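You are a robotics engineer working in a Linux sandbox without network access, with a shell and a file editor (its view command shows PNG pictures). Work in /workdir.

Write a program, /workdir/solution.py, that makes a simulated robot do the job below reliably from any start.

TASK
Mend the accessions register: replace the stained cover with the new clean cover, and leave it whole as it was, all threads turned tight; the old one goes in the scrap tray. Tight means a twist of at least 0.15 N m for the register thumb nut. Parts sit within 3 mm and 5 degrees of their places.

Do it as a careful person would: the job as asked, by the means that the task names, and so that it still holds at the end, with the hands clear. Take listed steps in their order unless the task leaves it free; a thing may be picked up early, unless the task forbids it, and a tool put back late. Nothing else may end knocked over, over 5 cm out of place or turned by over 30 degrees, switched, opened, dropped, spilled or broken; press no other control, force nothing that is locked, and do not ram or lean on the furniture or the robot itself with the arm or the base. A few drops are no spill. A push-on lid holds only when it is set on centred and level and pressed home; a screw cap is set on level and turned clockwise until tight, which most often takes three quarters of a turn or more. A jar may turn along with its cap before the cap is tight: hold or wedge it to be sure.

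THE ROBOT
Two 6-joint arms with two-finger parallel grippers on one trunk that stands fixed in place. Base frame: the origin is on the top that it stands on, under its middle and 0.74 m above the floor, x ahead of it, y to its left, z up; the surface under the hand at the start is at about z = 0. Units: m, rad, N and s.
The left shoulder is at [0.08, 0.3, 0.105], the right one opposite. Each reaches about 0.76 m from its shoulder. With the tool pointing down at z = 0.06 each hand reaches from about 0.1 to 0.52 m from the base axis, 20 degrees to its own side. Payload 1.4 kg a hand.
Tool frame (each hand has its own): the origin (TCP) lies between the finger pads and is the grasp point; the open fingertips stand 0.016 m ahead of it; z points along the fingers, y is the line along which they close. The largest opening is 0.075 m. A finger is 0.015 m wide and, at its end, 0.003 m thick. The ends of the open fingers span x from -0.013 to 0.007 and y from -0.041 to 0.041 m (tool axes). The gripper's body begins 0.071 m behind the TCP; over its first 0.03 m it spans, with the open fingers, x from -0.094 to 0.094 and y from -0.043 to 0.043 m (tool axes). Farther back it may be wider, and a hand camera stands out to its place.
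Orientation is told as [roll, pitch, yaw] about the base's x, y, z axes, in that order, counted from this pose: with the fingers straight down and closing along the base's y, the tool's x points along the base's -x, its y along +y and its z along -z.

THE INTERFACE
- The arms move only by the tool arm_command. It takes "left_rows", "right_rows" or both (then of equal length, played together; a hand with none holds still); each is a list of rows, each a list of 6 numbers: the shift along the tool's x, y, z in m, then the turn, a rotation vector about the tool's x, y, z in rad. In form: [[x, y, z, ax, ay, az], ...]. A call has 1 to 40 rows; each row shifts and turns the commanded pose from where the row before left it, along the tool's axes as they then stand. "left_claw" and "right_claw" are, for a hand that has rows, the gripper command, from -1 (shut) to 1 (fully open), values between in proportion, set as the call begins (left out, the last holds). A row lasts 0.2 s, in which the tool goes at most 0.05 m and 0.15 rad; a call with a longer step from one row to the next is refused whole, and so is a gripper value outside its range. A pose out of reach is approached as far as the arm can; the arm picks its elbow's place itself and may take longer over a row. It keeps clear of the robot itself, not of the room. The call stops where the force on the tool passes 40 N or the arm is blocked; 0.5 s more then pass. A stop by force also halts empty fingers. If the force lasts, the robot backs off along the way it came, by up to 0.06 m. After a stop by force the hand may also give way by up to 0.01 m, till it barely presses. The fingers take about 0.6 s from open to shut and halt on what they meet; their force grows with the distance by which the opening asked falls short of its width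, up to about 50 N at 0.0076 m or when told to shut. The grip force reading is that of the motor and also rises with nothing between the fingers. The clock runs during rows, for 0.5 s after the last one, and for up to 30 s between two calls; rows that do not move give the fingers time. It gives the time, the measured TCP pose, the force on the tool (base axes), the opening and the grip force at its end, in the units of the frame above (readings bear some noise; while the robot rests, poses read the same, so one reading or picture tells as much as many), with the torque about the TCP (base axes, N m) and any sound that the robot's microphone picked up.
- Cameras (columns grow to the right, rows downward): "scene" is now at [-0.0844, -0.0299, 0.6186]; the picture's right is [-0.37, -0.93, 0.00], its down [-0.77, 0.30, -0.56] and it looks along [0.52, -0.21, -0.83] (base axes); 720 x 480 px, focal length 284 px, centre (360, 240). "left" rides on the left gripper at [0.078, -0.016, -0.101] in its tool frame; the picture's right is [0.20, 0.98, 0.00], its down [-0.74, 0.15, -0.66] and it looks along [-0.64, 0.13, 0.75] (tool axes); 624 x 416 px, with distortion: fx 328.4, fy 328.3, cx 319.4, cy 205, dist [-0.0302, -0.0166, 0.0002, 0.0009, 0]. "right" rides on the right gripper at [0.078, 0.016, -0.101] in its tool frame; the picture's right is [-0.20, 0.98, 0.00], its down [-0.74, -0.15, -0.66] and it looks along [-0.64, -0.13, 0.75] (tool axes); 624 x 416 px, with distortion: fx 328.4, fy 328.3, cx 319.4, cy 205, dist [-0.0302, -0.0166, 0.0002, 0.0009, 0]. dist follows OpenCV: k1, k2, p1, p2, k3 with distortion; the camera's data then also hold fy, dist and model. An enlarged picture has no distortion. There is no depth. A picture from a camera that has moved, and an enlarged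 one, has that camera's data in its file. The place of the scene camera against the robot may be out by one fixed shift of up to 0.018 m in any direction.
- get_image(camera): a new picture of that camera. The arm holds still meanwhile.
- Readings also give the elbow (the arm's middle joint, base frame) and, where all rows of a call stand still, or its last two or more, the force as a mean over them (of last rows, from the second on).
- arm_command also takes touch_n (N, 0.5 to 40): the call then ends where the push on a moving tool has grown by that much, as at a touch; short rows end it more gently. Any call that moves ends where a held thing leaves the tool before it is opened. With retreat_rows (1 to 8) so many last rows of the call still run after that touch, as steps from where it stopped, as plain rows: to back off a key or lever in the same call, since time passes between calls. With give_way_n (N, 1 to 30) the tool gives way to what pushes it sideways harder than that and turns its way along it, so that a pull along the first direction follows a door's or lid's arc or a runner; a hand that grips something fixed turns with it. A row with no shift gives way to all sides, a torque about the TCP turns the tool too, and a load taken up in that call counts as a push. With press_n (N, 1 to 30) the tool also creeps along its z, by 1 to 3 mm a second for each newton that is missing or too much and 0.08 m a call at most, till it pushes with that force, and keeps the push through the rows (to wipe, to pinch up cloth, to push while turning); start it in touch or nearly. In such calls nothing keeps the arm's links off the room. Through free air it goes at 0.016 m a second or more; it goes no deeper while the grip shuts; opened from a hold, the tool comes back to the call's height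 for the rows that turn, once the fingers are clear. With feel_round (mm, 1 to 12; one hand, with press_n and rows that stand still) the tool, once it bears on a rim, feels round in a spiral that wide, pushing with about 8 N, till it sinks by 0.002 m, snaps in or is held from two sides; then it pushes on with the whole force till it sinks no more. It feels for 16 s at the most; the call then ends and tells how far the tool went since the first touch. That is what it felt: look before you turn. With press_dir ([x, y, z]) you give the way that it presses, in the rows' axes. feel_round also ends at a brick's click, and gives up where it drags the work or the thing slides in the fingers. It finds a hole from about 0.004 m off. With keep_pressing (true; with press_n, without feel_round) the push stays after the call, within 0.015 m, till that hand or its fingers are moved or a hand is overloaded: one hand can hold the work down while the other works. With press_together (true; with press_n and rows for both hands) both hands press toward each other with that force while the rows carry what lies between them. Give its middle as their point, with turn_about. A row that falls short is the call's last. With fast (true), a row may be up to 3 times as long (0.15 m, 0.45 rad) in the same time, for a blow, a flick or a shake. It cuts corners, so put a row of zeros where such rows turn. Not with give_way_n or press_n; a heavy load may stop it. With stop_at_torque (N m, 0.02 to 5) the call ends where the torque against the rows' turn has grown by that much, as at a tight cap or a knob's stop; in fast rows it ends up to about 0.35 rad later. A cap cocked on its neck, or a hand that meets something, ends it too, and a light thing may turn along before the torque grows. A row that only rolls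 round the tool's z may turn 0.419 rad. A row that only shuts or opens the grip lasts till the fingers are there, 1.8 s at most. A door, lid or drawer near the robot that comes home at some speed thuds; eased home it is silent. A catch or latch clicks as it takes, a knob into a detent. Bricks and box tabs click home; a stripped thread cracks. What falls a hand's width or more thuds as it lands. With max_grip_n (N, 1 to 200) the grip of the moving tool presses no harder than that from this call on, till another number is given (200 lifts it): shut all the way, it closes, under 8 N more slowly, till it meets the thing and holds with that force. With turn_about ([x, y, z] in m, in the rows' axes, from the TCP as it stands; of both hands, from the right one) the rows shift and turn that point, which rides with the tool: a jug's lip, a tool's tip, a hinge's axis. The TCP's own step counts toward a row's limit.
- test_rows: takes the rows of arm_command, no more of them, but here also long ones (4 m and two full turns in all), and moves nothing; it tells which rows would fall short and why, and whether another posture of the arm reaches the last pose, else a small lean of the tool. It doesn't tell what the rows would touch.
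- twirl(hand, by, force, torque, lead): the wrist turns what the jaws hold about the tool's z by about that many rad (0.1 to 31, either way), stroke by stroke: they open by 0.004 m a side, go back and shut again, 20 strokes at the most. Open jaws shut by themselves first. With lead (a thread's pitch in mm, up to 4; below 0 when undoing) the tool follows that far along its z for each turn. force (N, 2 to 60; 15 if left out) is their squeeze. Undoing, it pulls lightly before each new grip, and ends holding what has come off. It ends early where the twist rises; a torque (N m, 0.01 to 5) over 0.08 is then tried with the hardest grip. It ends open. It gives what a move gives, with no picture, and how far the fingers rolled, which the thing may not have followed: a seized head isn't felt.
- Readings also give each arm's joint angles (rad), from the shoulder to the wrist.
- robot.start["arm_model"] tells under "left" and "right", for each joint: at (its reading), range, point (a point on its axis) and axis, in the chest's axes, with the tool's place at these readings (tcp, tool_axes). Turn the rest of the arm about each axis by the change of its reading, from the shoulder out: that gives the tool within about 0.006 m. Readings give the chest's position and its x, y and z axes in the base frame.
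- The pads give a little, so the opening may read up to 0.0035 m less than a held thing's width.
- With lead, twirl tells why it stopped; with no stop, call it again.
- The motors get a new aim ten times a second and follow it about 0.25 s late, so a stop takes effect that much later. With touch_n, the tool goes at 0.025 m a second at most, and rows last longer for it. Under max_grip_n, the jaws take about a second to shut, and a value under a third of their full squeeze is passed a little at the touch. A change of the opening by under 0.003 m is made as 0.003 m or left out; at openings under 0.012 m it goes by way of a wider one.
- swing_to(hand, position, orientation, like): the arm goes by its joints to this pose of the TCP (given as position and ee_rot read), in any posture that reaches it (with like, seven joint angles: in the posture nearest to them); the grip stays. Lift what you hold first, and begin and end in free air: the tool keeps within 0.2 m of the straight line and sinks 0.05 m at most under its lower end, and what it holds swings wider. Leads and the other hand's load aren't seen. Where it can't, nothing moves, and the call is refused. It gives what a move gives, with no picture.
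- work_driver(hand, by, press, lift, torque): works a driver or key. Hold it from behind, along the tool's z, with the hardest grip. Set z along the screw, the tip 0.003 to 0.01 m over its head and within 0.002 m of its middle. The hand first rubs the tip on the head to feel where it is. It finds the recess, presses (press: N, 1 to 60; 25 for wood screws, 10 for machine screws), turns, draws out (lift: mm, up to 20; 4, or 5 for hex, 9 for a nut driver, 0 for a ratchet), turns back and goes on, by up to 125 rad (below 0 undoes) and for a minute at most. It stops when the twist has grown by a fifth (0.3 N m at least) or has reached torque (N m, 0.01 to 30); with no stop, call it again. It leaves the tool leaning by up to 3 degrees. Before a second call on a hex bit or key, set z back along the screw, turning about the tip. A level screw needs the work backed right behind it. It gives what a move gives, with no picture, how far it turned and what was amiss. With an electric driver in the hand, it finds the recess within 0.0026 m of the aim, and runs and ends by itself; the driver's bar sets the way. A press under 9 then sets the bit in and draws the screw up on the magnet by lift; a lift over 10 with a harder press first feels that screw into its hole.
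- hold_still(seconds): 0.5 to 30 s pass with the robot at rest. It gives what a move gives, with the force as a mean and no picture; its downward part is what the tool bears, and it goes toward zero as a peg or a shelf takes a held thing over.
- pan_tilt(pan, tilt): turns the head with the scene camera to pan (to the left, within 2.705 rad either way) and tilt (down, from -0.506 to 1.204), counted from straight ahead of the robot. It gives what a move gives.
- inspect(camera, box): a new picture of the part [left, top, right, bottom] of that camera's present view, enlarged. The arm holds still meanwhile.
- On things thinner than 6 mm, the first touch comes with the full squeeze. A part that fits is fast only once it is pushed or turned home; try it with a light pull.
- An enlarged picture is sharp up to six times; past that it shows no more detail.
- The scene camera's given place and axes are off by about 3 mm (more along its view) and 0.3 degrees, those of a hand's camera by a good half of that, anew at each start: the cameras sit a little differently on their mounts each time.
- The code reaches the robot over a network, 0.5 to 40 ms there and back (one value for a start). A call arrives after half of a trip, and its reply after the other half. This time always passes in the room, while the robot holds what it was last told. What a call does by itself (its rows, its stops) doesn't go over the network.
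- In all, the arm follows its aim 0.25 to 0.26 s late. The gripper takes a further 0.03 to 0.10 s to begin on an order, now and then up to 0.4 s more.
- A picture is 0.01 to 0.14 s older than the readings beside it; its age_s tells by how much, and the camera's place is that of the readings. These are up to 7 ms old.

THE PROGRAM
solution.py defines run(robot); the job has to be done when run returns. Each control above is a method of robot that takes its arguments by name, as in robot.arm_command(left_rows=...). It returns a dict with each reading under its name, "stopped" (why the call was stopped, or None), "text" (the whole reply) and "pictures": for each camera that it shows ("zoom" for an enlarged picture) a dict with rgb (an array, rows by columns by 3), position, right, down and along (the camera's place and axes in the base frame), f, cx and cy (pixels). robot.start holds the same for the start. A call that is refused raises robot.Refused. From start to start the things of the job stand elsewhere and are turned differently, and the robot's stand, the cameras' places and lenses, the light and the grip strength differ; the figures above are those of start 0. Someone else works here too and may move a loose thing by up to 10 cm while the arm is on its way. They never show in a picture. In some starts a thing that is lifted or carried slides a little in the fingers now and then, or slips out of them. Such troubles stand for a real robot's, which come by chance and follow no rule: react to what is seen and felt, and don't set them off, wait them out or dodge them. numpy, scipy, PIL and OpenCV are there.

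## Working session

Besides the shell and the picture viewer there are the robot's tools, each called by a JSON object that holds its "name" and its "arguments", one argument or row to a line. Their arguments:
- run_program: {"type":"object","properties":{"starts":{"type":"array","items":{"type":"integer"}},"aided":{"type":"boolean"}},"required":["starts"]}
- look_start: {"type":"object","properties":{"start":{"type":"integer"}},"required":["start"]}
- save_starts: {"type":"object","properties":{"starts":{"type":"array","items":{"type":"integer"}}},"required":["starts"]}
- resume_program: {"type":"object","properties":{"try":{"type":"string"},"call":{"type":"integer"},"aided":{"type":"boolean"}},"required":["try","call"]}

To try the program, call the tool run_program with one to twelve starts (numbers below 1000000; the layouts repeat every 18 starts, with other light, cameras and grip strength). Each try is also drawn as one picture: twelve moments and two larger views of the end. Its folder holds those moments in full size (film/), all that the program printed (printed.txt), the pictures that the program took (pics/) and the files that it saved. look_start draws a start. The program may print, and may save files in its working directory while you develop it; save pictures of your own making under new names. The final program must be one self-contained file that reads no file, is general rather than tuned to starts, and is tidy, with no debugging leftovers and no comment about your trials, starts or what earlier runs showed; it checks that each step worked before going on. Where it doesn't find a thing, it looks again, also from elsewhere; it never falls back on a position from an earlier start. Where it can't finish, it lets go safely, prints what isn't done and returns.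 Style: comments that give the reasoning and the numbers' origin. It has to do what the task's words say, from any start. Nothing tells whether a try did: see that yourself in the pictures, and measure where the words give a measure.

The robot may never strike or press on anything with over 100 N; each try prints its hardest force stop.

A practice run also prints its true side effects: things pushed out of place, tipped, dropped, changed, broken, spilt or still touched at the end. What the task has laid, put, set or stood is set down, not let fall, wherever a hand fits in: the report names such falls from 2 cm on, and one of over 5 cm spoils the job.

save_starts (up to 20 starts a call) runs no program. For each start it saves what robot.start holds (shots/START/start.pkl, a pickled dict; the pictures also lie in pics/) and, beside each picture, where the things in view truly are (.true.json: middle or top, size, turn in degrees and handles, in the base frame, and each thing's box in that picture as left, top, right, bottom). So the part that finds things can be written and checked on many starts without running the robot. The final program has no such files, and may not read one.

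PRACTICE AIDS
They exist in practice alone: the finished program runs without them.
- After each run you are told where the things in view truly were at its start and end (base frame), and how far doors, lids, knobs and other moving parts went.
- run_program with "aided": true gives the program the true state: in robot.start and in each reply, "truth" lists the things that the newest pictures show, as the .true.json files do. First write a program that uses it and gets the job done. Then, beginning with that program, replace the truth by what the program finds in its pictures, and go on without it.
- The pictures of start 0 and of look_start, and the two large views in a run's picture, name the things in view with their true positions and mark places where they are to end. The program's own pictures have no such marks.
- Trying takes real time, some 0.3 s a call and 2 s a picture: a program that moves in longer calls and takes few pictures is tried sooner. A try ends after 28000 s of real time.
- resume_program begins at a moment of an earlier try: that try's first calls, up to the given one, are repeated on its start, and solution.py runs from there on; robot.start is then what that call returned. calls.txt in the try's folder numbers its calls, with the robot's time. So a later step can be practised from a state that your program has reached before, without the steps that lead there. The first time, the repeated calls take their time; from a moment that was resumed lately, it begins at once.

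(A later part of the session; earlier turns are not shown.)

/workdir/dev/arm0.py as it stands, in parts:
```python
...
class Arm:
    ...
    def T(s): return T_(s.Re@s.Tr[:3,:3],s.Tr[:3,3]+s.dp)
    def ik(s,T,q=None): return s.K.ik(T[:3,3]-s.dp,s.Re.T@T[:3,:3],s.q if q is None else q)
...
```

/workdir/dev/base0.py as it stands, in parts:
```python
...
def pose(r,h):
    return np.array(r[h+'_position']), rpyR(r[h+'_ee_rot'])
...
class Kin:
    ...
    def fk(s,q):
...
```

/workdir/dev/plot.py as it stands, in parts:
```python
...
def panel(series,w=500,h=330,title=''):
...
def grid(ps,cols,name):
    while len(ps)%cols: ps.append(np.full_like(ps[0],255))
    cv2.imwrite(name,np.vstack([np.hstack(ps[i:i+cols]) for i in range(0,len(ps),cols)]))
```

```bash
cd /workdir; cat dev/e4.py; echo ------; cat dev/e5.py; cat dev/plot.py; cat mont.py
```

```text
def run(robot):
    np.set_printoptions(precision=3,suppress=True,linewidth=200)
    rb=Rec(robot)
    try: go(rb)
    finally: rb.save()
def scene_zoom(rb,p,half=45):
    v=View(rb.start['pictures']['scene']);u=v.px(ap(inv(v.T),p))
    return rb.inspect(camera='scene',box=[int(u[0]-half*1.5),int(u[1]-half),int(u[0]+half*1.5),int(u[1]+half)])
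def tr(r): return [(t['name'][-6:],t['centre'],t['yaw'],t['tilt']) for t in r['truth'] if 'nut' in t['name'] or 'acc' in t['name']]
def st(a,tag):
    r=a.r;s=a.side;print(tag,'p',a.T[:3,3]*1e3,'q',a.q,'raw',a.raw*1e3,'F',r.get(s+'_mean force'),'M',r[s+'_moment'],'w',a.width,r[s+'_gripper_force'],r['stopped'],flush=True)
def go(rb):
    a=Arm(rb,'left');b=Arm(rb,'right');O=truth(rb.start,'stained cover')[0];reg=lambda eye:cover(eye,True)
    yaw=np.arctan2(O[1,0],O[0,0])
    def hold(z): return T_(rz(yaw+np.pi)@rv([0,-.6,0])@D,ap(O,[.085,0,z]))
    b.line(hold(.09));b.fix(O,reg,20,tag='r');b.line(hold(.03));b.fix(O,reg,tag='r2');b.line(hold(.018),step=.005);st(b,'b')
    b.read(rb.arm_command(right_rows=[[0.]*6]*10,press_n=15,press_dir=[float(x) for x in b.T[:3,:3].T@[0,0,-1]],keep_pressing=True));print(b.r['text']);b.fix(O,reg,tag='r3')
    nut=ap(O,[-.091,-.0423,0]);print(nut)
    a.line(down([nut[0]+.02,nut[1],.11],0));a.fix(O,reg,20,tag='a');a.grip(.045)
    y0=-1.5-a.q[0];y1=1.7-a.q[0];z=.036+.016+.003
    a.line(down([*nut[:2],.08],y0));a.fix(O,reg,tag='a1')
    for k in range(12):
        T=down([*nut[:2],z],y0);a.line(T,step=.005);a.settle(T,tol=.0012,n=3);a.fix(O,reg,tag=f's{k}');a.settle(T,tol=.0012,n=2)
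        a.grip(0,max_grip_n=40);st(a,'grip');P=a.T
        rb.inspect(camera='left',box=[200,60,440,220])
        if k==0:
            for i in range(1,14):
                a.follow([a.ik(T_(rz(.04*i)@P[:3,:3],P[:3,3]))],free=False);st(a,f'  b{i}');print(tr(rb.get_image(camera='right')))
        n=24;qs=[a.q];R=a.T[:3,:3];ya=np.arctan2(-R[1,0],-R[0,0])
        for i in range(1,n+1): qs.append(a.ik(down(P[:3,3]+[0,0,.0005*i/n],ya+(y1-ya)*i/n),qs[-1]))
        a.follow(qs[1:],free=False);st(a,'end');print(tr(rb.inspect(camera='left',box=[200,60,440,220])));a.fix(O,reg,tag=f't{k}')
        if k%4==0: rb.get_image(camera='scene')
        a.grip(.045);a.slack=np.clip(a.slack,-a.band,a.band)
        qs=[a.q];z+=.0005
        for i in range(1,n+1): qs.append(a.ik(down([*nut[:2],z+.003],y1+(y0-y1)*i/n),qs[-1]))
        a.follow(qs[1:]);st(a,'back')
------
def run(robot):
    np.set_printoptions(precision=3,suppress=True,linewidth=200)
    print(list(robot.start.keys()))
    import os; print(os.getcwd(), os.path.exists('/workdir/runs/007_start2/log.pkl'))
    rb=Rec(robot)
    try: go(rb)
    finally: rb.save()
def tr(r): return [(t['name'][-6:],t['centre'],t['yaw'],t['tilt']) for t in r['truth'] if 'nut' in t['name'] or 'acc' in t['name']]
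def st(a,tag):
    r=a.r;s=a.side;print(tag,'p',a.T[:3,3]*1e3,'q',a.q,'raw',a.raw*1e3,'F',r.get(s+'_mean force'),'M',r[s+'_moment'],'w',a.width,r[s+'_gripper_force'],r['stopped'],[k for k in r if 'sound' in k or 'hear' in k],flush=True)
def go(rb):
    a=Arm(rb,'left');O=T_(rz(np.radians(-85)),[.35,.0195,.022]);reg=lambda eye:cover(eye,True)
    a.Re=rv(np.radians([3,0,-2.8]));a.dp=np.array([.005,.004,-.001]);a.slack=a.band*[1,-1,1,-1,1,-1]
    a.fix(O,reg,5,tag='a')
    nut=ap(O,[-.091,-.0423,0]);y0=-1.5-.3;y1=1.4;z=.036+.016+.003+.006
    for k in range(8):
        T=down([*nut[:2],z],y0);a.line(T,step=.005);a.settle(T,tol=.0012,n=3);a.fix(O,reg,tag=f's{k}');a.settle(T,tol=.0012,n=2)
        a.grip(0,max_grip_n=40);st(a,'grip');P=a.T
        n=24;qs=[a.q];R=a.T[:3,:3];ya=np.arctan2(-R[1,0],-R[0,0])
        for i in range(1,n+1): qs.append(a.ik(down(P[:3,3]+[0,0,.0005*i/n],ya+(y1-ya)*i/n),qs[-1]))
        a.follow(qs[1:],free=False);st(a,'end');print(tr(rb.inspect(camera='left',box=[200,60,440,220])));a.fix(O,reg,tag=f't{k}')
        P=a.T;a.line(T_(p=[0,0,.005])@P,step=.002,free=False);st(a,'pull');print(tr(rb.inspect(camera='left',box=[200,60,440,220])))
        up=a.T[2,3]-P[2,3]
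        if up>.0035:
            a.line(T_(p=[0,0,.02])@P,step=.002);st(a,'off');print(tr(rb.inspect(camera='left',box=[200,60,440,220])))
            a.line(T_(p=[0.0,.0,.03])@P);rb.get_image(camera='left')
            a.line(T_(p=[-0.0,-.03,.01])@P);rb.inspect(camera='left',box=[200,0,440,160])
            v=View(rb.get_image(camera='scene')['pictures']['scene']);u=v.px(ap(inv(v.T),nut+[0,0,.02]));rb.inspect(camera='scene',box=[int(u[0]-30),int(u[1]-20),int(u[0]+30),int(u[1]+20)])
            return
        a.line(P,free=False)
        a.grip(.045);a.slack=np.clip(a.slack,-a.band,a.band)
        qs=[a.q];z+=.0005
        for i in range(1,n+1): qs.append(a.ik(down([*nut[:2],z+.003],y1+(y0-y1)*i/n),qs[-1]))
        a.follow(qs[1:])
import numpy as np,cv2
def panel(series,w=500,h=330,title=''):
    im=np.full((h,w,3),255,np.uint8);X=np.concatenate([np.asarray(s[0],float) for s in series]);Y=np.concatenate([np.asarray(s[1],float) for s in series])
    x0,x1,y0,y1=X.min(),X.max()+1e-9,Y.min(),Y.max()+1e-9
    f=lambda x,y:(int(45+(x-x0)/(x1-x0)*(w-55)),int(h-22-(y-y0)/(y1-y0)*(h-42)))
    for t in np.linspace(0,1,5):
        x=x0+t*(x1-x0);y=y0+t*(y1-y0)
        cv2.line(im,f(x,y0),f(x,y1),(220,220,220));cv2.line(im,f(x0,y),f(x1,y),(220,220,220))
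        cv2.putText(im,f'{x:.3g}',(f(x,y0)[0]-15,h-6),0,.35,(0,0,0));cv2.putText(im,f'{y:.3g}',(2,f(x0,y)[1]),0,.35,(0,0,0))
    C=[(200,0,0),(0,0,200),(0,150,0),(0,150,200),(150,0,150),(100,100,100)]
    for k,(x,y) in enumerate(series):
        P=[f(a,b) for a,b in zip(x,y)]
        for a,b in zip(P,P[1:]): cv2.line(im,a,b,C[k%6],1,cv2.LINE_AA)
        for a in P: cv2.circle(im,a,2,C[k%6],-1)
    cv2.putText(im,title,(50,13),0,.45,(0,0,0));return im
def grid(ps,cols,name):
    while len(ps)%cols: ps.append(np.full_like(ps[0],255))
    cv2.imwrite(name,np.vstack([np.hstack(ps[i:i+cols]) for i in range(0,len(ps),cols)]))
import sys
from PIL import Image, ImageDraw
out=sys.argv[1]; cols=int(sys.argv[2]); fs=sys.argv[3:]
sc=1.0
if fs[0].startswith('x'): sc=float(fs[0][1:]); fs=fs[1:]
ims=[Image.open(f).convert('RGB') for f in fs]
ims=[i.resize((int(i.width*sc),int(i.height*sc)),Image.LANCZOS) for i in ims]
w=max(i.width for i in ims);h=max(i.height for i in ims)
W=Image.new('RGB',(w*cols,h*((len(ims)+cols-1)//cols)))
d=ImageDraw.Draw(W)
for k,i in enumerate(ims):
    W.paste(i,((k%cols)*w,(k//cols)*h)); d.text(((k%cols)*w+3,(k//cols)*h+3),fs[k].split('/')[-1],fill=(0,255,0))
W.save(out)
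```

View /workdir/start0/pics/000_scene.png

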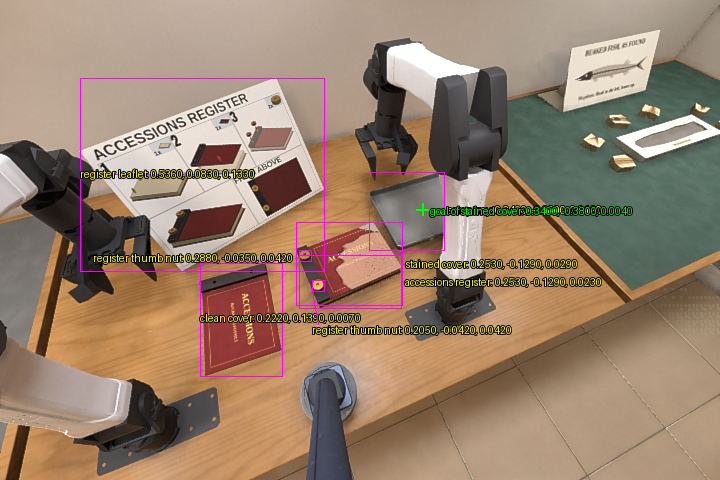

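```bash
cd /workdir; ls runs/008_start2 runs/008_start2/pics | head -80; cat runs/008_start2/printed.txt | cut -c1-400; cat shots/2/pics/000_scene.true.json | head -150; nproc
```

```text
runs/008_start2:
a.png
calls.txt
film
film.png
log.pkl
pics
printed.txt
s0.png
solution.py
t0.png

runs/008_start2/pics:
235_left.json
235_left.png
241_left.json
241_left.png
246_zoom.json
246_zoom.png
247_left.json
247_left.png
249_zoom.json
249_zoom.png
252_zoom.json
252_zoom.png
254_left.json
254_left.png
256_zoom.json
256_zoom.png
257_scene.json
257_scene.png
258_zoom.json
258_zoom.png
['stopped', 'text', 'time', 'left_position', 'left_ee_rot', 'left_wrist_force', 'left_mean force', 'left_moment', 'left_width', 'left_gripper_force', 'left_joint angles', 'left_elbow', 'right_position', 'right_ee_rot', 'right_wrist_force', 'right_mean force', 'right_still pressing with', 'right_moment', 'right_width', 'right_gripper_force', 'right_joint angles', 'right_elbow', "left joints allow a
/workdir/runs/008_start2 True
fix a 213 325 0.36 dp [ 4.9  3.7 -0.9] w [ 2.92  0.17 -2.67] tcp in obj [-86.9 -38.9  44.2]
fix s0 227 327 0.38 dp [4.2 2.4 0.5] w [ 3.03 -0.04 -3.21] tcp in obj [-87.8 -41.6  40.7]
grip p [299.842 107.48   61.276] q [ 0.788  0.204  1.848  1.043  1.533 -0.956] raw [-10.947  16.754 -14.959 -18.802 -13.29   10.586] F [2.39, -3.91, 0.87] M [0.04, 0.03, 0.02] w 0.0235 38.4 None []
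end p [303.842 102.98   65.476] q [0.537 0.051 2.029 1.006 1.519 1.992] raw [  7.123 -21.122  25.941   1.933   5.758  12.242] F [4.0, -0.64, 1.22] M [-0.04, -0.03, -0.08] w 0.0235 38.6 None []
[('gister', [0.35, 0.02, 0.023], -85.0, 0), ('mb nut', [0.301, 0.107, 0.049], 130.0, 2), ('mb nut', [0.385, 0.114, 0.042], -85.0, 0)]
fix t0 197 234 0.26 dp [ 0.6  5.1 -5. ] w [ 2.99  0.49 -2.84] tcp in obj [-90.2 -42.1  38. ]
pull p [300.563 104.794  65.808] q [0.54  0.052 2.004 1.035 1.519 2.001] raw [  4.602 -32.535 -11.778   6.918   5.493   3.054] F [0.71, 1.0, -2.8] M [-0.09, -0.04, -0.03] w 0.0235 37.9 None []
[('gister', [0.35, 0.02, 0.023], -85.0, 0), ('mb nut', [0.301, 0.106, 0.054], 130.0, 1), ('mb nut', [0.385, 0.114, 0.042], -85.0, 0)]
off p [301.863 105.894  83.708] q [0.534 0.033 1.952 1.099 1.518 1.997] raw [ -5.866 -31.904  -7.744   3.63   -3.993 -18.016] F [-0.01, -0.16, -3.3] M [-0.04, -0.06, 0.03] w 0.0235 38.6 None []
[('gister', [0.35, 0.02, 0.023], -85.0, 0), ('mb nut', [0.301, 0.106, 0.072], 130.0, 2), ('mb nut', [0.385, 0.114, 0.042], -85.0, 0)]
{"time_s": 0.0, "things": [{"name": "accessions register", "centre": [0.347, 0.01, 0.023], "size": [0.21, 0.15, 0.045], "yaw": -85.0, "tilt": 0, "foot_top_z": [0.0, 0.045], "box": [309, 206, 416, 268]}, {"name": "clean cover", "centre": [0.299, 0.289, 0.007], "size": [0.21, 0.15, 0.014], "yaw": 69.0, "tilt": 0, "foot_top_z": [0.0, 0.014], "box": [156, 206, 286, 299]}, {"name": "register thumb nut", "centre": [0.297, 0.097, 0.042], "size": [0.025, 0.025, 0.013], "yaw": -85.0, "tilt": 0, "foot_top_z": [0.036, 0.049], "box": [308, 235, 321, 248]}, {"name": "register thumb nut", "centre": [0.38, 0.105, 0.042], "size": [0.025, 0.025, 0.013], "yaw": -85.0, "tilt": 0, "foot_top_z": [0.036, 0.049], "box": [309, 201, 322, 213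]}, {"name": "stained cover", "centre": [0.347, 0.01, 0.029], "size": [0.21, 0.15, 0.014], "yaw": -85.0, "tilt": 0, "foot_top_z": [0.022, 0.036], "box": [307, 197, 418, 262]}, {"name": "scrap tray", "top": [0.34, -0.28, 0.004], "size": [0.244, 0.194], "yaw": -90.0}, {"name": "scrap tray", "centre": [0.34, -0.28, 0.012], "size": [0.25, 0.2, 0.024], "yaw": -90.0, "tilt": 0, "foot_top_z": [0.0, 0.024], "box": [438, 196, 581, 287]}, {"name": "register leaflet", "centre": [0.604, 0.128, 0.133], "size": [0.42, 0.193, 0.265], "yaw": -91.0, "tilt": 0, "foot_top_z": [0.0, 0.265], "box": [201, 20, 416, 179]}]}2
```

```bash
cd /workdir; cat dev/e1.py; echo; cat dev/e2.py; echo; cat dev/e3.py; echo ----; cat dev/a4.py; echo ---; cat dev/a5.py
```

```text
def run(robot):
    rb=Rec(robot); r=robot.start
    p,R=pose(r,'left')
    def go(p1,rpy,still=3,tag=''):
        nonlocal p,R,r
        R1=rpyR(rpy); p1=np.array(p1,float)
        rb.note=dict(p=p1,R=R1,tag=tag)
        r=rb.arm_command(left_rows=rows_to(p,R,p1,R1)+[[0]*6]*still)
        p,R=p1,R1
    for box in ([290,180,430,280],[150,195,300,305]): rb.inspect(camera='scene',box=box)
    c=np.array([0.36,0.12,0.10])
    go(c,[0,0,0])
    for ax in range(6):
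        for k in [1,2,3,4,5,4,3,2,1,0,-1,-2,-3,-4,-5,-4,-3,-2,-1,0]:
            d=np.zeros(6); d[ax]=k*(0.004 if ax<3 else 0.015)
            go(c+d[:3],d[3:],tag=f'ax{ax}')
    for t in range(4): rb.hold_still(seconds=2)
    for y in (-1.8,-1.2,-.6,0,.6,1.2,.6,0,-.6,-1.2):
        go([0.34,0.08,0.13],[0,0,y],tag='yaw'); rb.get_image(camera='left')
    for y in (-1.8,-.9,0,.9,1.8):
        go([0.30,0.29,0.12],[0,0,y],tag='yaw2'); rb.get_image(camera='left')
    for x in (.34,.38,.42):
      for z in (0.09,0.16):
        go([x,0.29,z],[0,0,0],tag='xz'); rb.get_image(camera='left')
    rb.save()

def run(robot):
    np.set_printoptions(precision=3,suppress=True,linewidth=200)
    rb=Rec(robot)
    try: go(rb)
    finally: rb.save()
def scene_zoom(rb,p,half=45):
    v=View(rb.start['pictures']['scene']);u=v.px(ap(inv(v.T),p))
    return rb.inspect(camera='scene',box=[int(u[0]-half*1.5),int(u[1]-half),int(u[0]+half*1.5),int(u[1]+half)])
def go(rb):
    a=Arm(rb,'left');O=truth(rb.start,'stained cover')[0];reg=lambda eye:cover(eye,True)
    nut=ap(O,[-.091,-.0423,0]);print(nut)
    a.line(down([nut[0]+.02,nut[1]-.02,.11],0));a.fix(O,reg,20,tag='a')
    for k,(z,y) in enumerate([(.09,0),(.085,.8),(.085,-.8),(.08,0)]):
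        T=down([*nut[:2],z],y);a.line(T);a.settle(T,verbose=True);a.fix(O,reg,tag=f'b{k}');scene_zoom(rb,T[:3,3],30)
    for w in (.055,.04,.025,.012,0,.036):
        a.grip(w);rb.get_image(camera='left');print(a.width)
    scene_zoom(rb,T[:3,3],30)
    a.settle(T,verbose=True)
    T=down([*nut[:2],.036+.016+.003],0);a.line(T,step=.005);a.settle(T,verbose=True);a.fix(O,reg,tag='c')
    rb.inspect(camera='left',box=[200,60,440,220]);scene_zoom(rb,T[:3,3],30)
    a.grip(0,max_grip_n=20);print(a.r['text']);a.fix(O,reg,tag='d');rb.inspect(camera='left',box=[200,60,440,220])
    for k in range(4):
        r=rb.twirl(hand='left',by=-6.28,force=20,lead=-1.0);print(r['text']);a.read(r);a.fix(O,reg,tag=f'e{k}');scene_zoom(rb,T[:3,3],30)
        print(r['truth'])

def run(robot):
    np.set_printoptions(precision=3,suppress=True,linewidth=200)
    rb=Rec(robot)
    try: go(rb)
    finally: rb.save()
def go(rb):
    a=Arm(rb,'left');a.line(down([.33,.12,.09],.3))
    qc=a.q+a.slack
    def mv(q,n=1,still=2,tag=''):
        nonlocal qc
        rb.note=dict(qc=q.copy(),tag=tag)
        a.read(rb.arm_command(left_rows=rows_to(*a.K.fk(qc)[:2],*a.K.fk(q)[:2],n=n)+[[0.]*6]*still));qc=q.copy()
    c=a.q.copy();mv(c,3)
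    for j in range(6):
        b=a.band[j];st=b/5
        for k in list(range(1,11))+list(range(9,-11,-1))+list(range(-9,11)):
            q=c.copy();q[j]+=k*st;mv(q,tag=f'j{j}')
        for n in (1,3,6,12):
            for s in (-1,1):
                q=c.copy();q[j]+=s*(b+.006);mv(q,n,tag=f'r{j}_{n}')
        mv(c,3,tag='c')
----
import sys; sys.path.insert(0,'dev')
from vis0 import *
import vis0,json,glob
from PIL import Image
from scipy.optimize import least_squares
np.set_printoptions(precision=2,suppress=True,linewidth=200)
L=pickle.load(open('runs/004_start2/log.pkl','rb'))
REG=T_(rz(np.radians(-85)),(0.347,0.01,.022)); CL=T_(rz(np.radians(69)),(0.299,0.289,0))
G.update(fx0=-.0652)
def lp(f):
    d=json.load(open(f[:-3]+'json')); d['rgb']=np.array(Image.open(f).convert('RGB')); return d
items=[];last=None;k=0
for e in L['log']:
    if e['name']=='arm_command': last=e
    if e['name'] not in('get_image','inspect'): continue
    pic=list(e['r']['pictures'].values())[0]; v=View(pic)
    reg=k==0 or 2<=k<12
    items.append([v,reg,T_(*pose(last['r'],'left')[::-1]) if last else None,last and last['r']['left_joint angles']]); k+=1
items=items[:19]
def init(v,reg,H):
    O=REG if reg else CL; best=None; rng=np.random.default_rng(0)
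    piv=ap(inv(v.T),(H if H is not None else O)[:3,3])
    for t in range(12):
        w=v.T[:3,:3].T@np.radians([3,1,-3])*-1 if H is not None else 0
        R=rv(w+rng.normal(size=3)*(.015 if H is not None else .005)); T0=T_(R,piv-R@piv+rng.normal(size=3)*.005)@inv(v.T)@O
        try: T,info=fit(v,T0,lambda eye:cover(eye,reg),reaches=(20,14,10,7,5,3,3),piv=piv)
        except Exception as ex: continue
        if best is None or info['good'].sum()>best[1]['good'].sum(): best=T,info
    return best[0]
Ts=[init(*i[:3]) for i in items]
keys=['bx1','hx','hy','hr','fx0','fx1','fy','bz','nh','nz']
for rep in range(3):
    ms=[]
    for (v,reg,H,q),T in zip(items,Ts):
        eye=inv(T)[:3,3];E=cover(eye,reg);m,n,seen,ok=measure(v,T,E,4);ms.append((eye,m,n,ok))
    def res(x):
        g=dict(G);g.update(zip(keys,x[:len(keys)]));out=[]
        for i,((v,reg,H,q),T,(eye,m,n,ok)) in enumerate(zip(items,Ts,ms)):
            d=x[len(keys)+6*i:][:6];E=cover(eye,reg,g)
            out.append(((v.px(ap(T@T_(rv(d[3:]),d[:3]),E[ok,:3]))-m[ok])*n[ok]).sum(1))
        return np.concatenate(out)
    s=least_squares(res,np.r_[[G[k] for k in keys],np.zeros(6*len(items))],loss='cauchy',f_scale=.3,x_scale=1e-3,max_nfev=12)
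    G.update(zip(keys,s.x));Ts=[T@T_(rv(d[3:]),d[:3]) for T,d in zip(Ts,s.x[len(keys):].reshape(-1,6))]
    print({k:round(G[k]*1e3,2) for k in keys},np.median(abs(s.fun)))
for (v,reg,H,q),T in zip(items,Ts):
    if H is None: continue
    Ht=(REG if reg else CL)@inv(T)@inv(v.T)@H; w=Rot.from_matrix(Ht[:3,:3]@H[:3,:3].T).as_rotvec()
    print('q',q,'dp',(Ht[:3,3]-H[:3,3])*1e3,'w',np.degrees(w))
rows=[]
for (v,reg,H,q),T in zip(items,Ts):
    if H is None: continue
    Ht=(REG if reg else CL)@inv(T)@inv(v.T)@H; rows.append((reg,H,Ht,q))
pickle.dump(rows,open('tmp/err.pkl','wb'))
---
import sys; sys.path.insert(0,'dev')
from vis0 import *
np.set_printoptions(precision=3,suppress=True,linewidth=200)
L=pickle.load(open('runs/004_start2/log.pkl','rb'))
m=L['start']['arm_model']['left'];K=Kin(m);rg=np.array(m['range'])[K.k]
print(rg)
for yaw in (0,1.57):
  for tilt in (0,.2,.4,.6):
    s=''
    for z in (.02,.04,.06,.08,.1,.13,.16,.2):
        ok=[];q=K.at
        for rr in (np.arange(.3,.8,.005),np.arange(.3,.0,-.005)):
          q=K.at
          for r in rr:
            p=np.array([.06+r,.3,z]);R=rv([0,-tilt,0])@rpyR([0,0,yaw])
            try: q=K.ik(p,R,q)
            except: break
            a,B,_=K.fk(q)
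            if np.linalg.norm(a-p)>1e-4: break
            if (q>rg[:,0]+.04).all() and (q<rg[:,1]-.04).all(): ok.append(r)
        s+=f' z{z}: {min(ok):.3f}-{max(ok):.3f}' if ok else f' z{z}: none'
    print('yaw',yaw,'tilt',tilt,s)
# force reading against joint error
X=[];Y=[];Js=[]
for e in L['log']:
    r=e['r']
    if e['name']!='arm_command' or not e['note']['tag'].startswith('ax'): continue
    q=np.array(r['left_joint angles'])[K.k]; p,R=pose(r,'left'); n=e['note']
    X.append(K.ik(n['p'],n['R'],q)-K.ik(p,R,q)); Y.append(np.r_[r['left_mean force'],r['left_moment']]); Js.append(K.fk(q)[2])
X=np.array(X);Y=np.array(Y)
print('dq pct',np.percentile(X,[5,95],axis=0)*1e3)
A=np.linalg.lstsq(np.c_[X,np.ones(len(X))],Y,rcond=None)[0]; print(A); print((np.c_[X,np.ones(len(X))]@A-Y).std(0))
print(np.mean(Js,0)); print(np.mean(Js,0).T@A[:6].T)
```

```bash
cd /workdir; grep -E '^(fix|grip|end|back)' runs/007_start2/printed.txt | cut -c1-230 | head -70; python3 -c "
import pickle
L=pickle.load(open('runs/008_start2/log.pkl','rb'))
for l in L['log'][1:3]: print(l['name'],l['r']['text'])
print(L['start']['text'])
"
```

```text
fix r 259 303 0.3 dp [ 2.7 -1.   1.3] w [-0.27 -3.75  3.05] tcp in obj [85.5  2.5 88.9]
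fix r2 220 327 0.66 dp [ 0.3 10.9  0.6] w [-0.62 -4.31  2.65] tcp in obj [76.1 -3.5 23.1]
fix r3 176 327 0.73 dp [-6.5 18.8 -2.4] w [ 0.51 -5.4  -0.83] tcp in obj [71.1 -8.2 15.5]
fix a 195 251 0.44 dp [ 4.9  4.3 -0.1] w [ 2.81  0.36 -3.18] tcp in obj [-91.9 -19.5  86. ]
fix a1 254 327 0.31 dp [ 6.1  3.7 -0.4] w [ 3.3  -0.23 -2.95] tcp in obj [-93.  -40.2  57.9]
fix s0 224 323 0.36 dp [ 4.2  1.3 -0.8] w [ 3.16 -0.14 -3.4 ] tcp in obj [-90.5 -44.   32.5]
grip p [296.344  96.886  55.966] q [ 0.836  0.175  1.9    1.009  1.536 -1.202] raw [  6.534  22.565  14.218 -17.769 -15.528  -6.427] F [1.81, -2.87, 0.04] M [0.03, 0.22, -0.05] w 0.0238 37.8 None
end p [299.844  93.586  59.566] q [0.558 0.106 1.985 0.995 1.522 1.718] raw [  7.093 -19.049  23.363   0.326 -12.039  21.469] F [3.92, -1.39, 1.33] M [0.02, -0.1, -0.05] w 0.0238 37.4 None
fix t0 215 237 0.36 dp [ 1.8  5.3 -5.4] w [ 3.34  0.02 -3.29] tcp in obj [-91.6 -41.8  33. ]
back p [298.001  96.019  58.696] q [ 0.836  0.196  1.846  1.049  1.535 -1.208] raw [  9.143 -25.601  20.514  -9.777  13.707  -9.018] F [3.65, -2.92, 1.12] M [0.01, 0.08, 0.07] w 0.0449 0.1 None
fix s1 238 326 0.36 dp [ 5.4  1.  -0.1] w [ 2.79 -0.26 -3.13] tcp in obj [-86.4 -38.3  39.5]
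grip p [297.     97.184  55.472] q [ 0.837  0.19   1.889  1.026  1.538 -1.21 ] raw [  0.642  16.055  19.183 -13.248 -10.883  15.462] F [3.28, -2.4, 0.33] M [-0.09, 0.15, -0.01] w 0.0235 38.6 None
end p [300.6    93.284  59.172] q [0.558 0.106 1.99  0.989 1.522 1.709] raw [  8.081 -15.213  18.19    8.676  -7.95   16.954] F [4.01, -1.65, 1.37] M [0.04, -0.1, -0.02] w 0.0235 38.6 None
fix t1 207 237 0.41 dp [ 1.6  4.2 -5.4] w [ 3.3   0.09 -3.28] tcp in obj [-90.5 -42.5  31.9]
back p [297.081  96.853  59.289] q [ 0.833  0.19   1.851  1.052  1.534 -1.212] raw [  9.878 -22.761  17.755 -12.128  15.97   -7.363] F [3.5, -2.76, 0.98] M [0.01, 0.07, 0.03] w 0.0444 0.0 None
fix s2 229 325 0.39 dp [ 4.5  0.6 -1. ] w [ 2.95 -0.08 -3.01] tcp in obj [-86.3 -41.6  38.1]
grip p [296.801  97.638  56.187] q [ 0.834  0.186  1.887  1.029  1.539 -1.209] raw [  9.931  17.553  19.744 -15.194  16.103  15.374] F [1.74, -3.07, 0.26] M [0.09, 0.14, 0.01] w 0.0233 38.8 None
end p [301.401  95.438  60.087] q [0.554 0.105 1.982 0.999 1.533 1.699] raw [  8.399 -18.015  24.81    1.005 -19.251  20.786] F [3.86, -1.02, 1.74] M [-0.02, -0.21, -0.08] w 0.0233 38.2 None
fix t2 205 237 0.37 dp [ 1.5  3.2 -4.9] w [ 3.38  0.36 -3.12] tcp in obj [-91.9 -40.8  34.2]
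back p [298.06   95.685  60.868] q [ 0.834  0.186  1.851  1.047  1.54  -1.206] raw [  8.125 -25.645  25.155 -13.09   12.167 -17.048] F [3.47, -2.6, 0.64] M [0.0, 0.1, -0.01] w 0.0454 0.0 None
fix s3 231 326 0.4 dp [ 4.1 -0.3 -1.2] w [ 3.   -0.07 -3.06] tcp in obj [-86.8 -39.8  40.3]
grip p [296.986  98.204  55.969] q [ 0.83   0.179  1.895  1.024  1.539 -1.215] raw [ -5.316  11.168  24.473 -16.575 -13.776  -7.675] F [2.03, -2.42, 1.08] M [0.1, 0.09, -0.02] w 0.0235 37.7 None
end p [300.486  94.004  60.069] q [0.553 0.106 1.98  1.002 1.526 1.703] raw [  3.649 -20.972  28.018  -2.7   -13.885  11.717] F [3.67, -1.49, 1.89] M [0.09, -0.17, -0.06] w 0.0235 37.4 None
fix t3 198 237 0.36 dp [ 1.   2.6 -4.9] w [ 3.32  0.35 -3.12] tcp in obj [-90.9 -41.8  34.4]
back p [297.688  94.697  60.034] q [ 0.835  0.191  1.849  1.049  1.54  -1.212] raw [  5.044 -30.905  26.019 -12.468  12.427 -12.895] F [3.56, -2.6, 1.19] M [0.02, 0.09, 0.05] w 0.0444 0.2 None
fix s4 222 326 0.37 dp [ 2.9 -2.  -1.1] w [ 3.15 -0.11 -3.25] tcp in obj [-86.4 -40.   37.9]
grip p [296.073  96.782  56.791] q [ 0.824  0.183  1.887  1.033  1.531 -1.218] raw [ -6.593 -24.228  14.877  -6.68  -13.704 -10.732] F [1.73, -3.26, 0.72] M [-0.07, -0.16, 0.05] w 0.0235 38.5 None
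end p [299.473  93.182  60.691] q [0.55  0.104 1.981 1.002 1.526 1.695] raw [  3.97  -20.102  26.718  -1.352 -16.239  20.313] F [3.65, -1.38, 1.64] M [0.0, -0.18, -0.05] w 0.0235 38.6 None
fix t4 203 237 0.38 dp [ 0.7  1.6 -4.8] w [ 3.32  0.39 -3.05] tcp in obj [-90.8 -42.   35. ]
back p [296.086  98.187  59.713] q [ 0.829  0.183  1.86   1.053  1.54  -1.216] raw [  8.839 -25.8    16.434 -15.997  12.526 -12.974] F [3.37, -2.52, 0.78] M [0.02, 0.08, 0.03] w 0.0446 0.0 None
fix s5 221 323 0.34 dp [ 3.1 -3.2 -0.2] w [ 2.93 -0.3  -3.33] tcp in obj [-85.  -39.2  41.5]
grip p [297.038  97.112  59.216] q [ 0.822  0.183  1.881  1.042  1.536 -1.217] raw [ -3.791  19.247  10.254 -10.555  -8.464  -8.397] F [2.6, -3.12, 0.94] M [0.06, 0.16, 0.07] w 0.0235 38.5 None
end p [300.138  92.212  63.016] q [0.546 0.107 1.973 1.011 1.521 1.695] raw [  3.389 -21.177  26.08    1.053  -9.663  17.029] F [3.65, -1.78, 1.67] M [0.03, -0.18, -0.08] w 0.0235 38.3 None
fix t5 201 238 0.35 dp [ 0.3  0.6 -4.7] w [ 3.29  0.41 -3.01] tcp in obj [-90.  -42.   36.5]
back p [295.826  96.416  60.235] q [ 0.83   0.18   1.863  1.049  1.539 -1.219] raw [  5.304 -24.061  14.805 -10.233  14.321 -12.451] F [3.25, -2.99, 0.84] M [0.0, 0.06, 0.05] w 0.0446 0.0 None
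fix s6 217 325 0.34 dp [ 1.8 -4.1 -1. ] w [ 2.98  0.02 -3.19] tcp in obj [-86.7 -40.   39.7]
grip p [296.351  97.743  58.052] q [ 0.819  0.169  1.9    1.025  1.539 -1.223] raw [ -6.66   12.814  18.465 -13.466  -8.827  -8.848] F [1.74, -3.71, 0.68] M [-0.07, -0.02, 0.01] w 0.0238 38.6 None
end p [299.151  92.143  61.952] q [0.543 0.102 1.979 1.005 1.521 1.693] raw [  1.668 -21.283  26.171   0.919  -7.902  12.666] F [3.89, -1.63, 0.85] M [0.09, -0.07, -0.06] w 0.0235 37.6 None
fix t6 201 238 0.37 dp [-0.2  0.2 -5.2] w [ 3.24  0.35 -3.  ] tcp in obj [-90.5 -42.1  35.8]
back p [296.004  96.143  61.826] q [ 0.827  0.179  1.855  1.057  1.537 -1.22 ] raw [  6.102 -22.807  18.024 -12.715  15.966 -14.078] F [3.55, -2.86, 0.82] M [-0.03, 0.04, 0.05] w 0.0446 0.0 None
fix s7 216 326 0.37 dp [ 3.1 -2.9 -1. ] w [ 3.02  0.07 -2.89] tcp in obj [-87.7 -40.7  39.3]
grip p [295.678  96.39   58.253] q [ 0.828  0.172  1.894  1.031  1.537 -1.228] raw [ -5.953  17.217  20.232 -15.046  15.914  -8.519] F [3.13, -2.07, 0.63] M [0.09, 0.09, 0.02] w 0.0238 38.2 None
end p [300.978  94.69   61.853] q [0.546 0.102 1.977 1.011 1.535 1.705] raw [  9.177 -22.802  29.819  -5.96  -21.908   5.8  ] F [4.83, -1.6, 1.74] M [0.09, 0.01, -0.09] w 0.0235 37.5 None
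fix t7 200 237 0.36 dp [-0.3 -0.3 -4.8] w [ 3.3   0.41 -2.91] tcp in obj [-91.3 -41.6  36.1]
back p [297.727  97.142  61.74 ] q [ 0.819  0.184  1.851  1.059  1.536 -1.219] raw [ 13.034 -30.057  24.397 -16.012  16.905 -17.459] F [3.55, -2.74, 0.85] M [0.04, 0.09, 0.08] w 0.0446 0.1 None
fix s8 216 326 0.34 dp [ 3.2 -3.5 -0.9] w [ 3.11 -0.03 -2.86] tcp in obj [-86.5 -39.8  40.1]
grip p [296.4    98.128  58.724] q [ 0.82   0.174  1.891  1.039  1.533 -1.231] raw [  7.229 -26.996  28.724 -24.877  13.3   -14.088] F [2.27, -3.58, 0.16] M [-0.05, -0.11, 0.01] w 0.0238 38.3 None
end p [301.4    94.828  62.724] q [0.543 0.095 1.983 1.003 1.534 1.692] raw [  3.61  -17.501  25.161   3.304 -23.147   9.246] F [4.14, -0.93, 1.63] M [0.12, -0.08, -0.05] w 0.0238 38.5 None
fix t8 202 238 0.33 dp [-0.7 -1.  -4.8] w [ 3.33  0.4  -2.94] tcp in obj [-91.3 -41.7  36.8]
back p [297.729  94.749  64.4  ] q [ 0.822  0.178  1.847  1.059  1.536 -1.222] raw [  7.4   -25.683  27.939 -14.668  16.225 -17.102] F [3.39, -2.26, 1.05] M [-0.02, 0.11, 0.03] w 0.0449 0.1 None
fix s9 216 326 0.37 dp [ 2.6 -4.1 -0.9] w [ 3.    0.12 -2.84] tcp in obj [-88.  -40.4  40.6]
grip p [296.77   98.089  59.278] q [ 0.818  0.169  1.895  1.034  1.536 -1.231] raw [ -3.998  16.51   19.435 -11.75   16.395  -7.709] F [2.62, -2.57, 0.28] M [0.03, 0.07, 0.04] w 0.0238 37.8 None
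end p [300.67   94.289  62.978] q [0.543 0.095 1.981 1.005 1.535 1.687] raw [  1.149 -17.735  24.011   3.094 -21.759  12.647] F [4.6, -1.69, 2.0] M [0.18, 0.01, -0.06] w 0.024 38.5 None
fix t9 198 238 0.34 dp [-0.7 -1.7 -4.8] w [ 3.35  0.4  -2.83] tcp in obj [-90.7 -41.9  37.1]
back p [296.683  94.977  64.022] q [ 0.825  0.174  1.855  1.058  1.541 -1.227] raw [  2.801 -24.319  22.045 -12.233  11.525 -15.353] F [3.5, -2.42, 0.77] M [-0.02, 0.11, 0.0] w 0.0449 0.0 None
fix s10 218 323 0.37 dp [ 3.  -5.2  0.1] w [ 2.93 -0.24 -2.82] tcp in obj [-84.3 -38.2  44.6]
grip p [296.62   95.983  62.184] q [ 0.819  0.166  1.89   1.04   1.532 -1.235] raw [ -9.72   13.469  20.936 -15.862 -14.082 -10.109] F [3.28, -2.61, 0.63] M [0.01, 0.12, 0.06] w 0.024 39.6 None
end p [301.82   93.883  65.684] q [0.535 0.107 1.962 1.028 1.526 1.685] raw [ 12.152 -25.89   31.499  -5.499 -14.478  16.368] F [4.5, -0.73, 1.27] M [-0.04, -0.2, -0.03] w 0.024 39.4 None
fix t10 201 238 0.33 dp [-1.2 -2.4 -4.6] w [ 3.24  0.44 -2.9 ] tcp in obj [-90.7 -41.6  39. ]
back p [297.03   98.827  61.658] q [ 0.814  0.181  1.856  1.065  1.542 -1.234] raw [ 12.031 -31.526  18.777 -17.431  11.907  -9.144] F [3.63, -2.73, 0.65] M [0.0, 0.06, 0.03] w 0.0449 0.2 None
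fix s11 216 325 0.36 dp [ 1.8 -5.6 -1.1] w [ 2.95  0.09 -2.68] tcp in obj [-86.4 -40.9  41.7]
grip p [297.066  98.188  60.579] q [ 0.814  0.164  1.895  1.037  1.54  -1.237] raw [ 10.361 -30.662  22.388 -21.699  -8.675  13.95 ] F [2.19, -3.05, 1.02] M [0.02, 0.09, 0.0] w 0.024 38.6 None
end p [300.866  94.188  64.379] q [0.534 0.103 1.966 1.022 1.529 1.676] raw [  3.93  -25.248  32.059  -6.099 -15.263  13.673] F [3.85, 0.28, 1.69] M [0.01, -0.08, 0.0] w 0.024 38.5 None
fix t11 199 238 0.32 dp [-1.6 -2.9 -4.7] w [ 3.25  0.39 -2.83] tcp in obj [-90.9 -41.7  38.8]
back p [297.034  95.925  62.37 ] q [ 0.817  0.182  1.851  1.064  1.539 -1.237] raw [  6.581 -33.282  22.108 -13.372  13.712  -9.051] F [3.87, -3.03, 0.89] M [0.01, 0.08, 0.04] w 0.0449 0.0 None
arm_command time: 298.9
left_position: [0.295, 0.1016, 0.0605]
left_ee_rot: [0.007, -0.047, -1.753]
left_wrist_force: [-3.7, 2.8, -1.3]
left_mean force: [-3.65, 3.12, -0.98]
left_moment: [0.09, -0.02, -0.03]
left_width: 0.0449
left_gripper_force: 0.0
left_joint angles: [0.799, 0.225, 0.0, 1.826, 1.059, 1.536, -0.953]
left_elbow: [0.115, 0.2439, 0.362]
right_position: [0.3551, -0.0719, 0.0386]
right_ee_rot: [0.079, -0.742, 1.565]
right_wrist_force: [-1.4, -3.7, 15.4]
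right_mean force: [-0.98, -3.64, 15.48]
right_still pressing with: 15
right_moment: [-0.11, 0.56, 0.15]
right_width: 0.0749
right_gripper_force: 0.0
right_joint angles: [0.45, 0.258, 0.0, 1.955, 0.628, 0.878, -1.037]
right_elbow: [0.1391, -0.2621, 0.3602]
left joints allow a turn about the tool's z of: [1.047, -3.142]
chest position: [-0.0001, -0.0, 0.1047]
chest axes: [[1.0, 0.0, 0.0002], [0.0, 1.0, 0.0], [-0.0002, 0.0, 1.0]]
head pan, tilt: [0.035, 0.991]
arm_command time: 300.1
left_position: [0.2952, 0.1026, 0.0614]
left_ee_rot: [0.004, -0.045, -1.751]
left_wrist_force: [-3.5, 2.2, -1.2]
left_mean force: [-3.63, 2.69, -1.41]
left_moment: [-0.01, -0.03, -0.01]
left_width: 0.0449
left_gripper_force: 0.1
left_joint angles: [0.796, 0.223, 0.0, 1.822, 1.066, 1.536, -0.953]
left_elbow: [0.115, 0.2439, 0.362]
right_position: [0.3551, -0.0718, 0.0386]
right_ee_rot: [0.077, -0.742, 1.565]
right_wrist_force: [-0.3, -3.6, 15.3]
right_mean force: [-1.12, -3.63, 15.23]
right_still pressing with: 15
right_moment: [-0.05, 0.54, 0.08]
right_width: 0.0749
right_gripper_force: 0.1
right_joint angles: [0.45, 0.258, 0.0, 1.955, 0.628, 0.878, -1.037]
right_elbow: [0.1391, -0.2621, 0.3602]
left joints allow a turn about the tool's z of: [1.047, -3.142]
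chest position: [-0.0001, -0.0, 0.1047]
chest axes: [[1.0, 0.0, 0.0002], [0.0, 1.0, 0.0], [-0.0002, 0.0, 1.0]]
head pan, tilt: [0.035, 0.991]
time: 297.0
left_position: [0.2987, 0.0989, 0.0671]
left_ee_rot: [0.031, -0.044, -2.056]
left_wrist_force: [4.2, -1.5, 0.6]
left_mean force: [3.82, -2.97, 0.53]
left_moment: [-0.04, 0.11, 0.01]
left_width: 0.0449
left_gripper_force: 0.1
left_joint angles: [0.817, 0.182, 0.0, 1.852, 1.065, 1.539, -1.237]
left_elbow: [0.1059, 0.2509, 0.365]
right_position: [0.3551, -0.0719, 0.0386]
right_ee_rot: [0.079, -0.742, 1.565]
right_wrist_force: [-1.8, -2.4, 14.9]
right_mean force: [-1.07, -3.44, 14.9]
right_still pressing with: 15
right_moment: [-0.06, 0.52, 0.11]
right_width: 0.0749
right_gripper_force: 0.0
right_joint angles: [0.45, 0.258, 0.0, 1.955, 0.628, 0.878, -1.037]
right_elbow: [0.1391, -0.2621, 0.3602]
left joints allow a turn about the tool's z of: [0.698, -3.491]
chest position: [-0.0001, -0.0, 0.1047]
chest axes: [[1.0, 0.0, 0.0002], [0.0, 1.0, 0.0], [-0.0002, 0.0, 1.0]]
head pan, tilt: [0.035, 0.991]
```

```bash
cd /workdir; cat > dev/a8.py <<'E'
import sys; sys.path.insert(0,'dev')
from vis0 import *
from plot import *
np.set_printoptions(precision=3,suppress=True,linewidth=200)
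ps=[]
for run in ('006_start2','006_start7'):
    L=pickle.load(open(f'runs/{run}/log.pkl','rb'))
    m=L['start']['arm_model']['left'];K=Kin(m)
    X=[];Y=[];tag=[]
    for e in L['log']:
        r=e['r']
        if e['name']!='arm_command' or 'qc' not in e['note']: continue
        q=np.array(r['left_joint angles'])[K.k]; p,R=pose(r,'left'); q=K.ik(p,R,q)
        X.append(e['note']['qc']-q); Y.append(-K.fk(q)[2].T@np.r_[r['left_mean force'],r['left_moment']]);tag.append(e['note']['tag'])
    X=np.array(X);Y=np.array(Y);tag=np.array(tag)
    for j in range(6):
        k=np.array([t[:2] in (f'j{j}',f'r{j}') for t in tag])
        a=np.polyfit(X[k,j],Y[k,j],1);print(run,j,a,np.std(np.polyval(a,X[k,j])-Y[k,j]))
        if run[-1]=='2': ps.append(panel([(X[k,j]*1e3,Y[k,j])],title=f'j{j} lag vs torque'))
grid(ps,3,'tmp/p.png')
E
python3 dev/a8.py; ls runs/*/log.pkl; cat runs/005_start2/printed.txt | cut -c1-200 | grep fix
```

```text
006_start2 0 [25.697 -0.248] 0.08083470005179769
006_start2 1 [ 4.376 -0.263] 0.08387090964941996
006_start2 2 [63.977 -0.452] 0.2395676761427191
006_start2 3 [ 3.224 -0.133] 0.190819802777749
006_start2 4 [ 4.083 -0.038] 0.042854053028064075
006_start2 5 [3.53  0.047] 0.023711149379665265
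006_start7 0 [24.039 -0.221] 0.05491002363837607
006_start7 1 [ 7.137 -0.259] 0.1322985765783781
006_start7 2 [65.984 -0.498] 0.27863785335904623
006_start7 3 [6.055 0.029] 0.1682756660160596
006_start7 4 [4.503 0.003] 0.035943456603672236
006_start7 5 [2.854 0.004] 0.02493517348938483
runs/004_start2/log.pkl
runs/005_start2/log.pkl
runs/006_start2/log.pkl
runs/006_start7/log.pkl
runs/007_start2/log.pkl
runs/008_start2/log.pkl
fix a 246 302 0.45 dp [ 5.2  4.2 -0.3] w [ 2.95  0.3  -3.13] tcp in obj [-72.6 -20.5  86.4]
fix b0 213 260 0.4 dp [ 4.5  5.6 -2.7] w [ 3.17  0.31 -3.03] tcp in obj [-92.4 -42.9  65.3]
fix b1 160 239 0.23 dp [ 2.5  5.7 -3.7] w [ 3.34  0.48 -3.13] tcp in obj [-90.7 -45.2  61.7]
fix b2 192 320 0.31 dp [ 7.1  5.  -0.9] w [ 3.35 -0.22 -2.98] tcp in obj [-90.4 -40.1  65.8]
fix b3 207 256 0.42 dp [ 5.7  6.  -1.9] w [ 3.08 -0.07 -3.  ] tcp in obj [-91.7 -43.2  56. ]
fix c 179 243 0.53 dp [ 4.3  3.8 -1.8] w [ 2.81  0.21 -3.27] tcp in obj [-90.2 -42.6  33.4]
fix d 169 244 0.48 dp [ 4.6  3.9 -2. ] w [ 2.76  0.16 -3.34] tcp in obj [-90.2 -42.5  33.1]
fix e0 29 240 0.68 dp [ 3.2  6.1 -2.8] w [-1.12  2.35 -2.01] tcp in obj [-86.1 -40.1  31.5]
fix e1 37 241 0.6 dp [-1.5  2.2  6.7] w [ 2.9   5.56 -3.49] tcp in obj [-82.7 -45.   41. ]
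fix e2 40 238 0.53 dp [0.6 0.7 5.7] w [ 6.3   6.81 -2.23] tcp in obj [-81.  -43.1  40. ]
fix e3 39 236 0.64 dp [1.5 5.8 0.4] w [ 2.67  9.15 -1.8 ] tcp in obj [-86.  -41.7  34.7]
```

View /workdir/tmp/p.png

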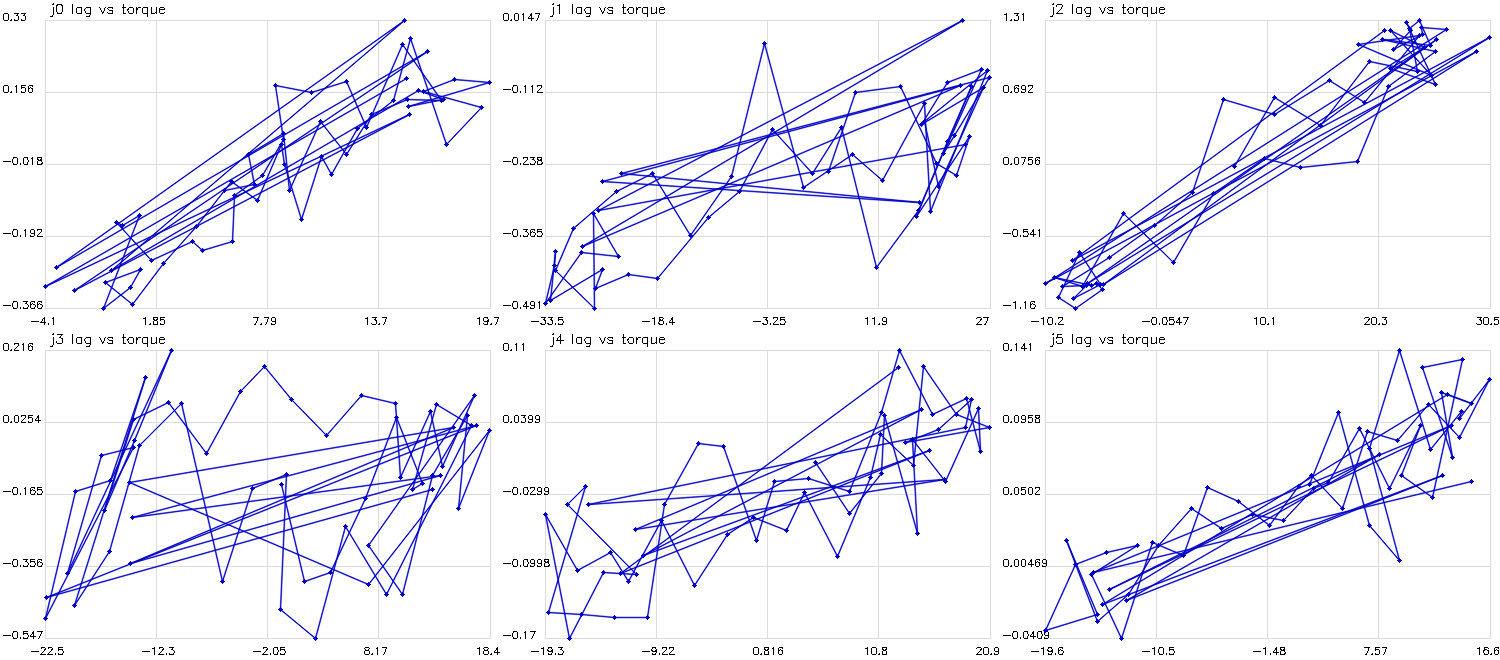

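```bash
cd /workdir; tail -8 runs/008_start2/calls.txt | cut -c1-200; python3 mont.py tmp/m.png 2 runs/008_start2/pics/249_zoom.png runs/008_start2/pics/254_left.png runs/008_start2/pics/256_zoom.png runs/008_start2/pics/258_zoom.png
```

```text
217 317.2 s arm_command
218 317.2 s inspect
219 318.3 s arm_command
220 318.3 s get_image
221 319.5 s arm_command
222 319.5 s inspect
223 319.5 s get_image
224 319.5 s inspect
```

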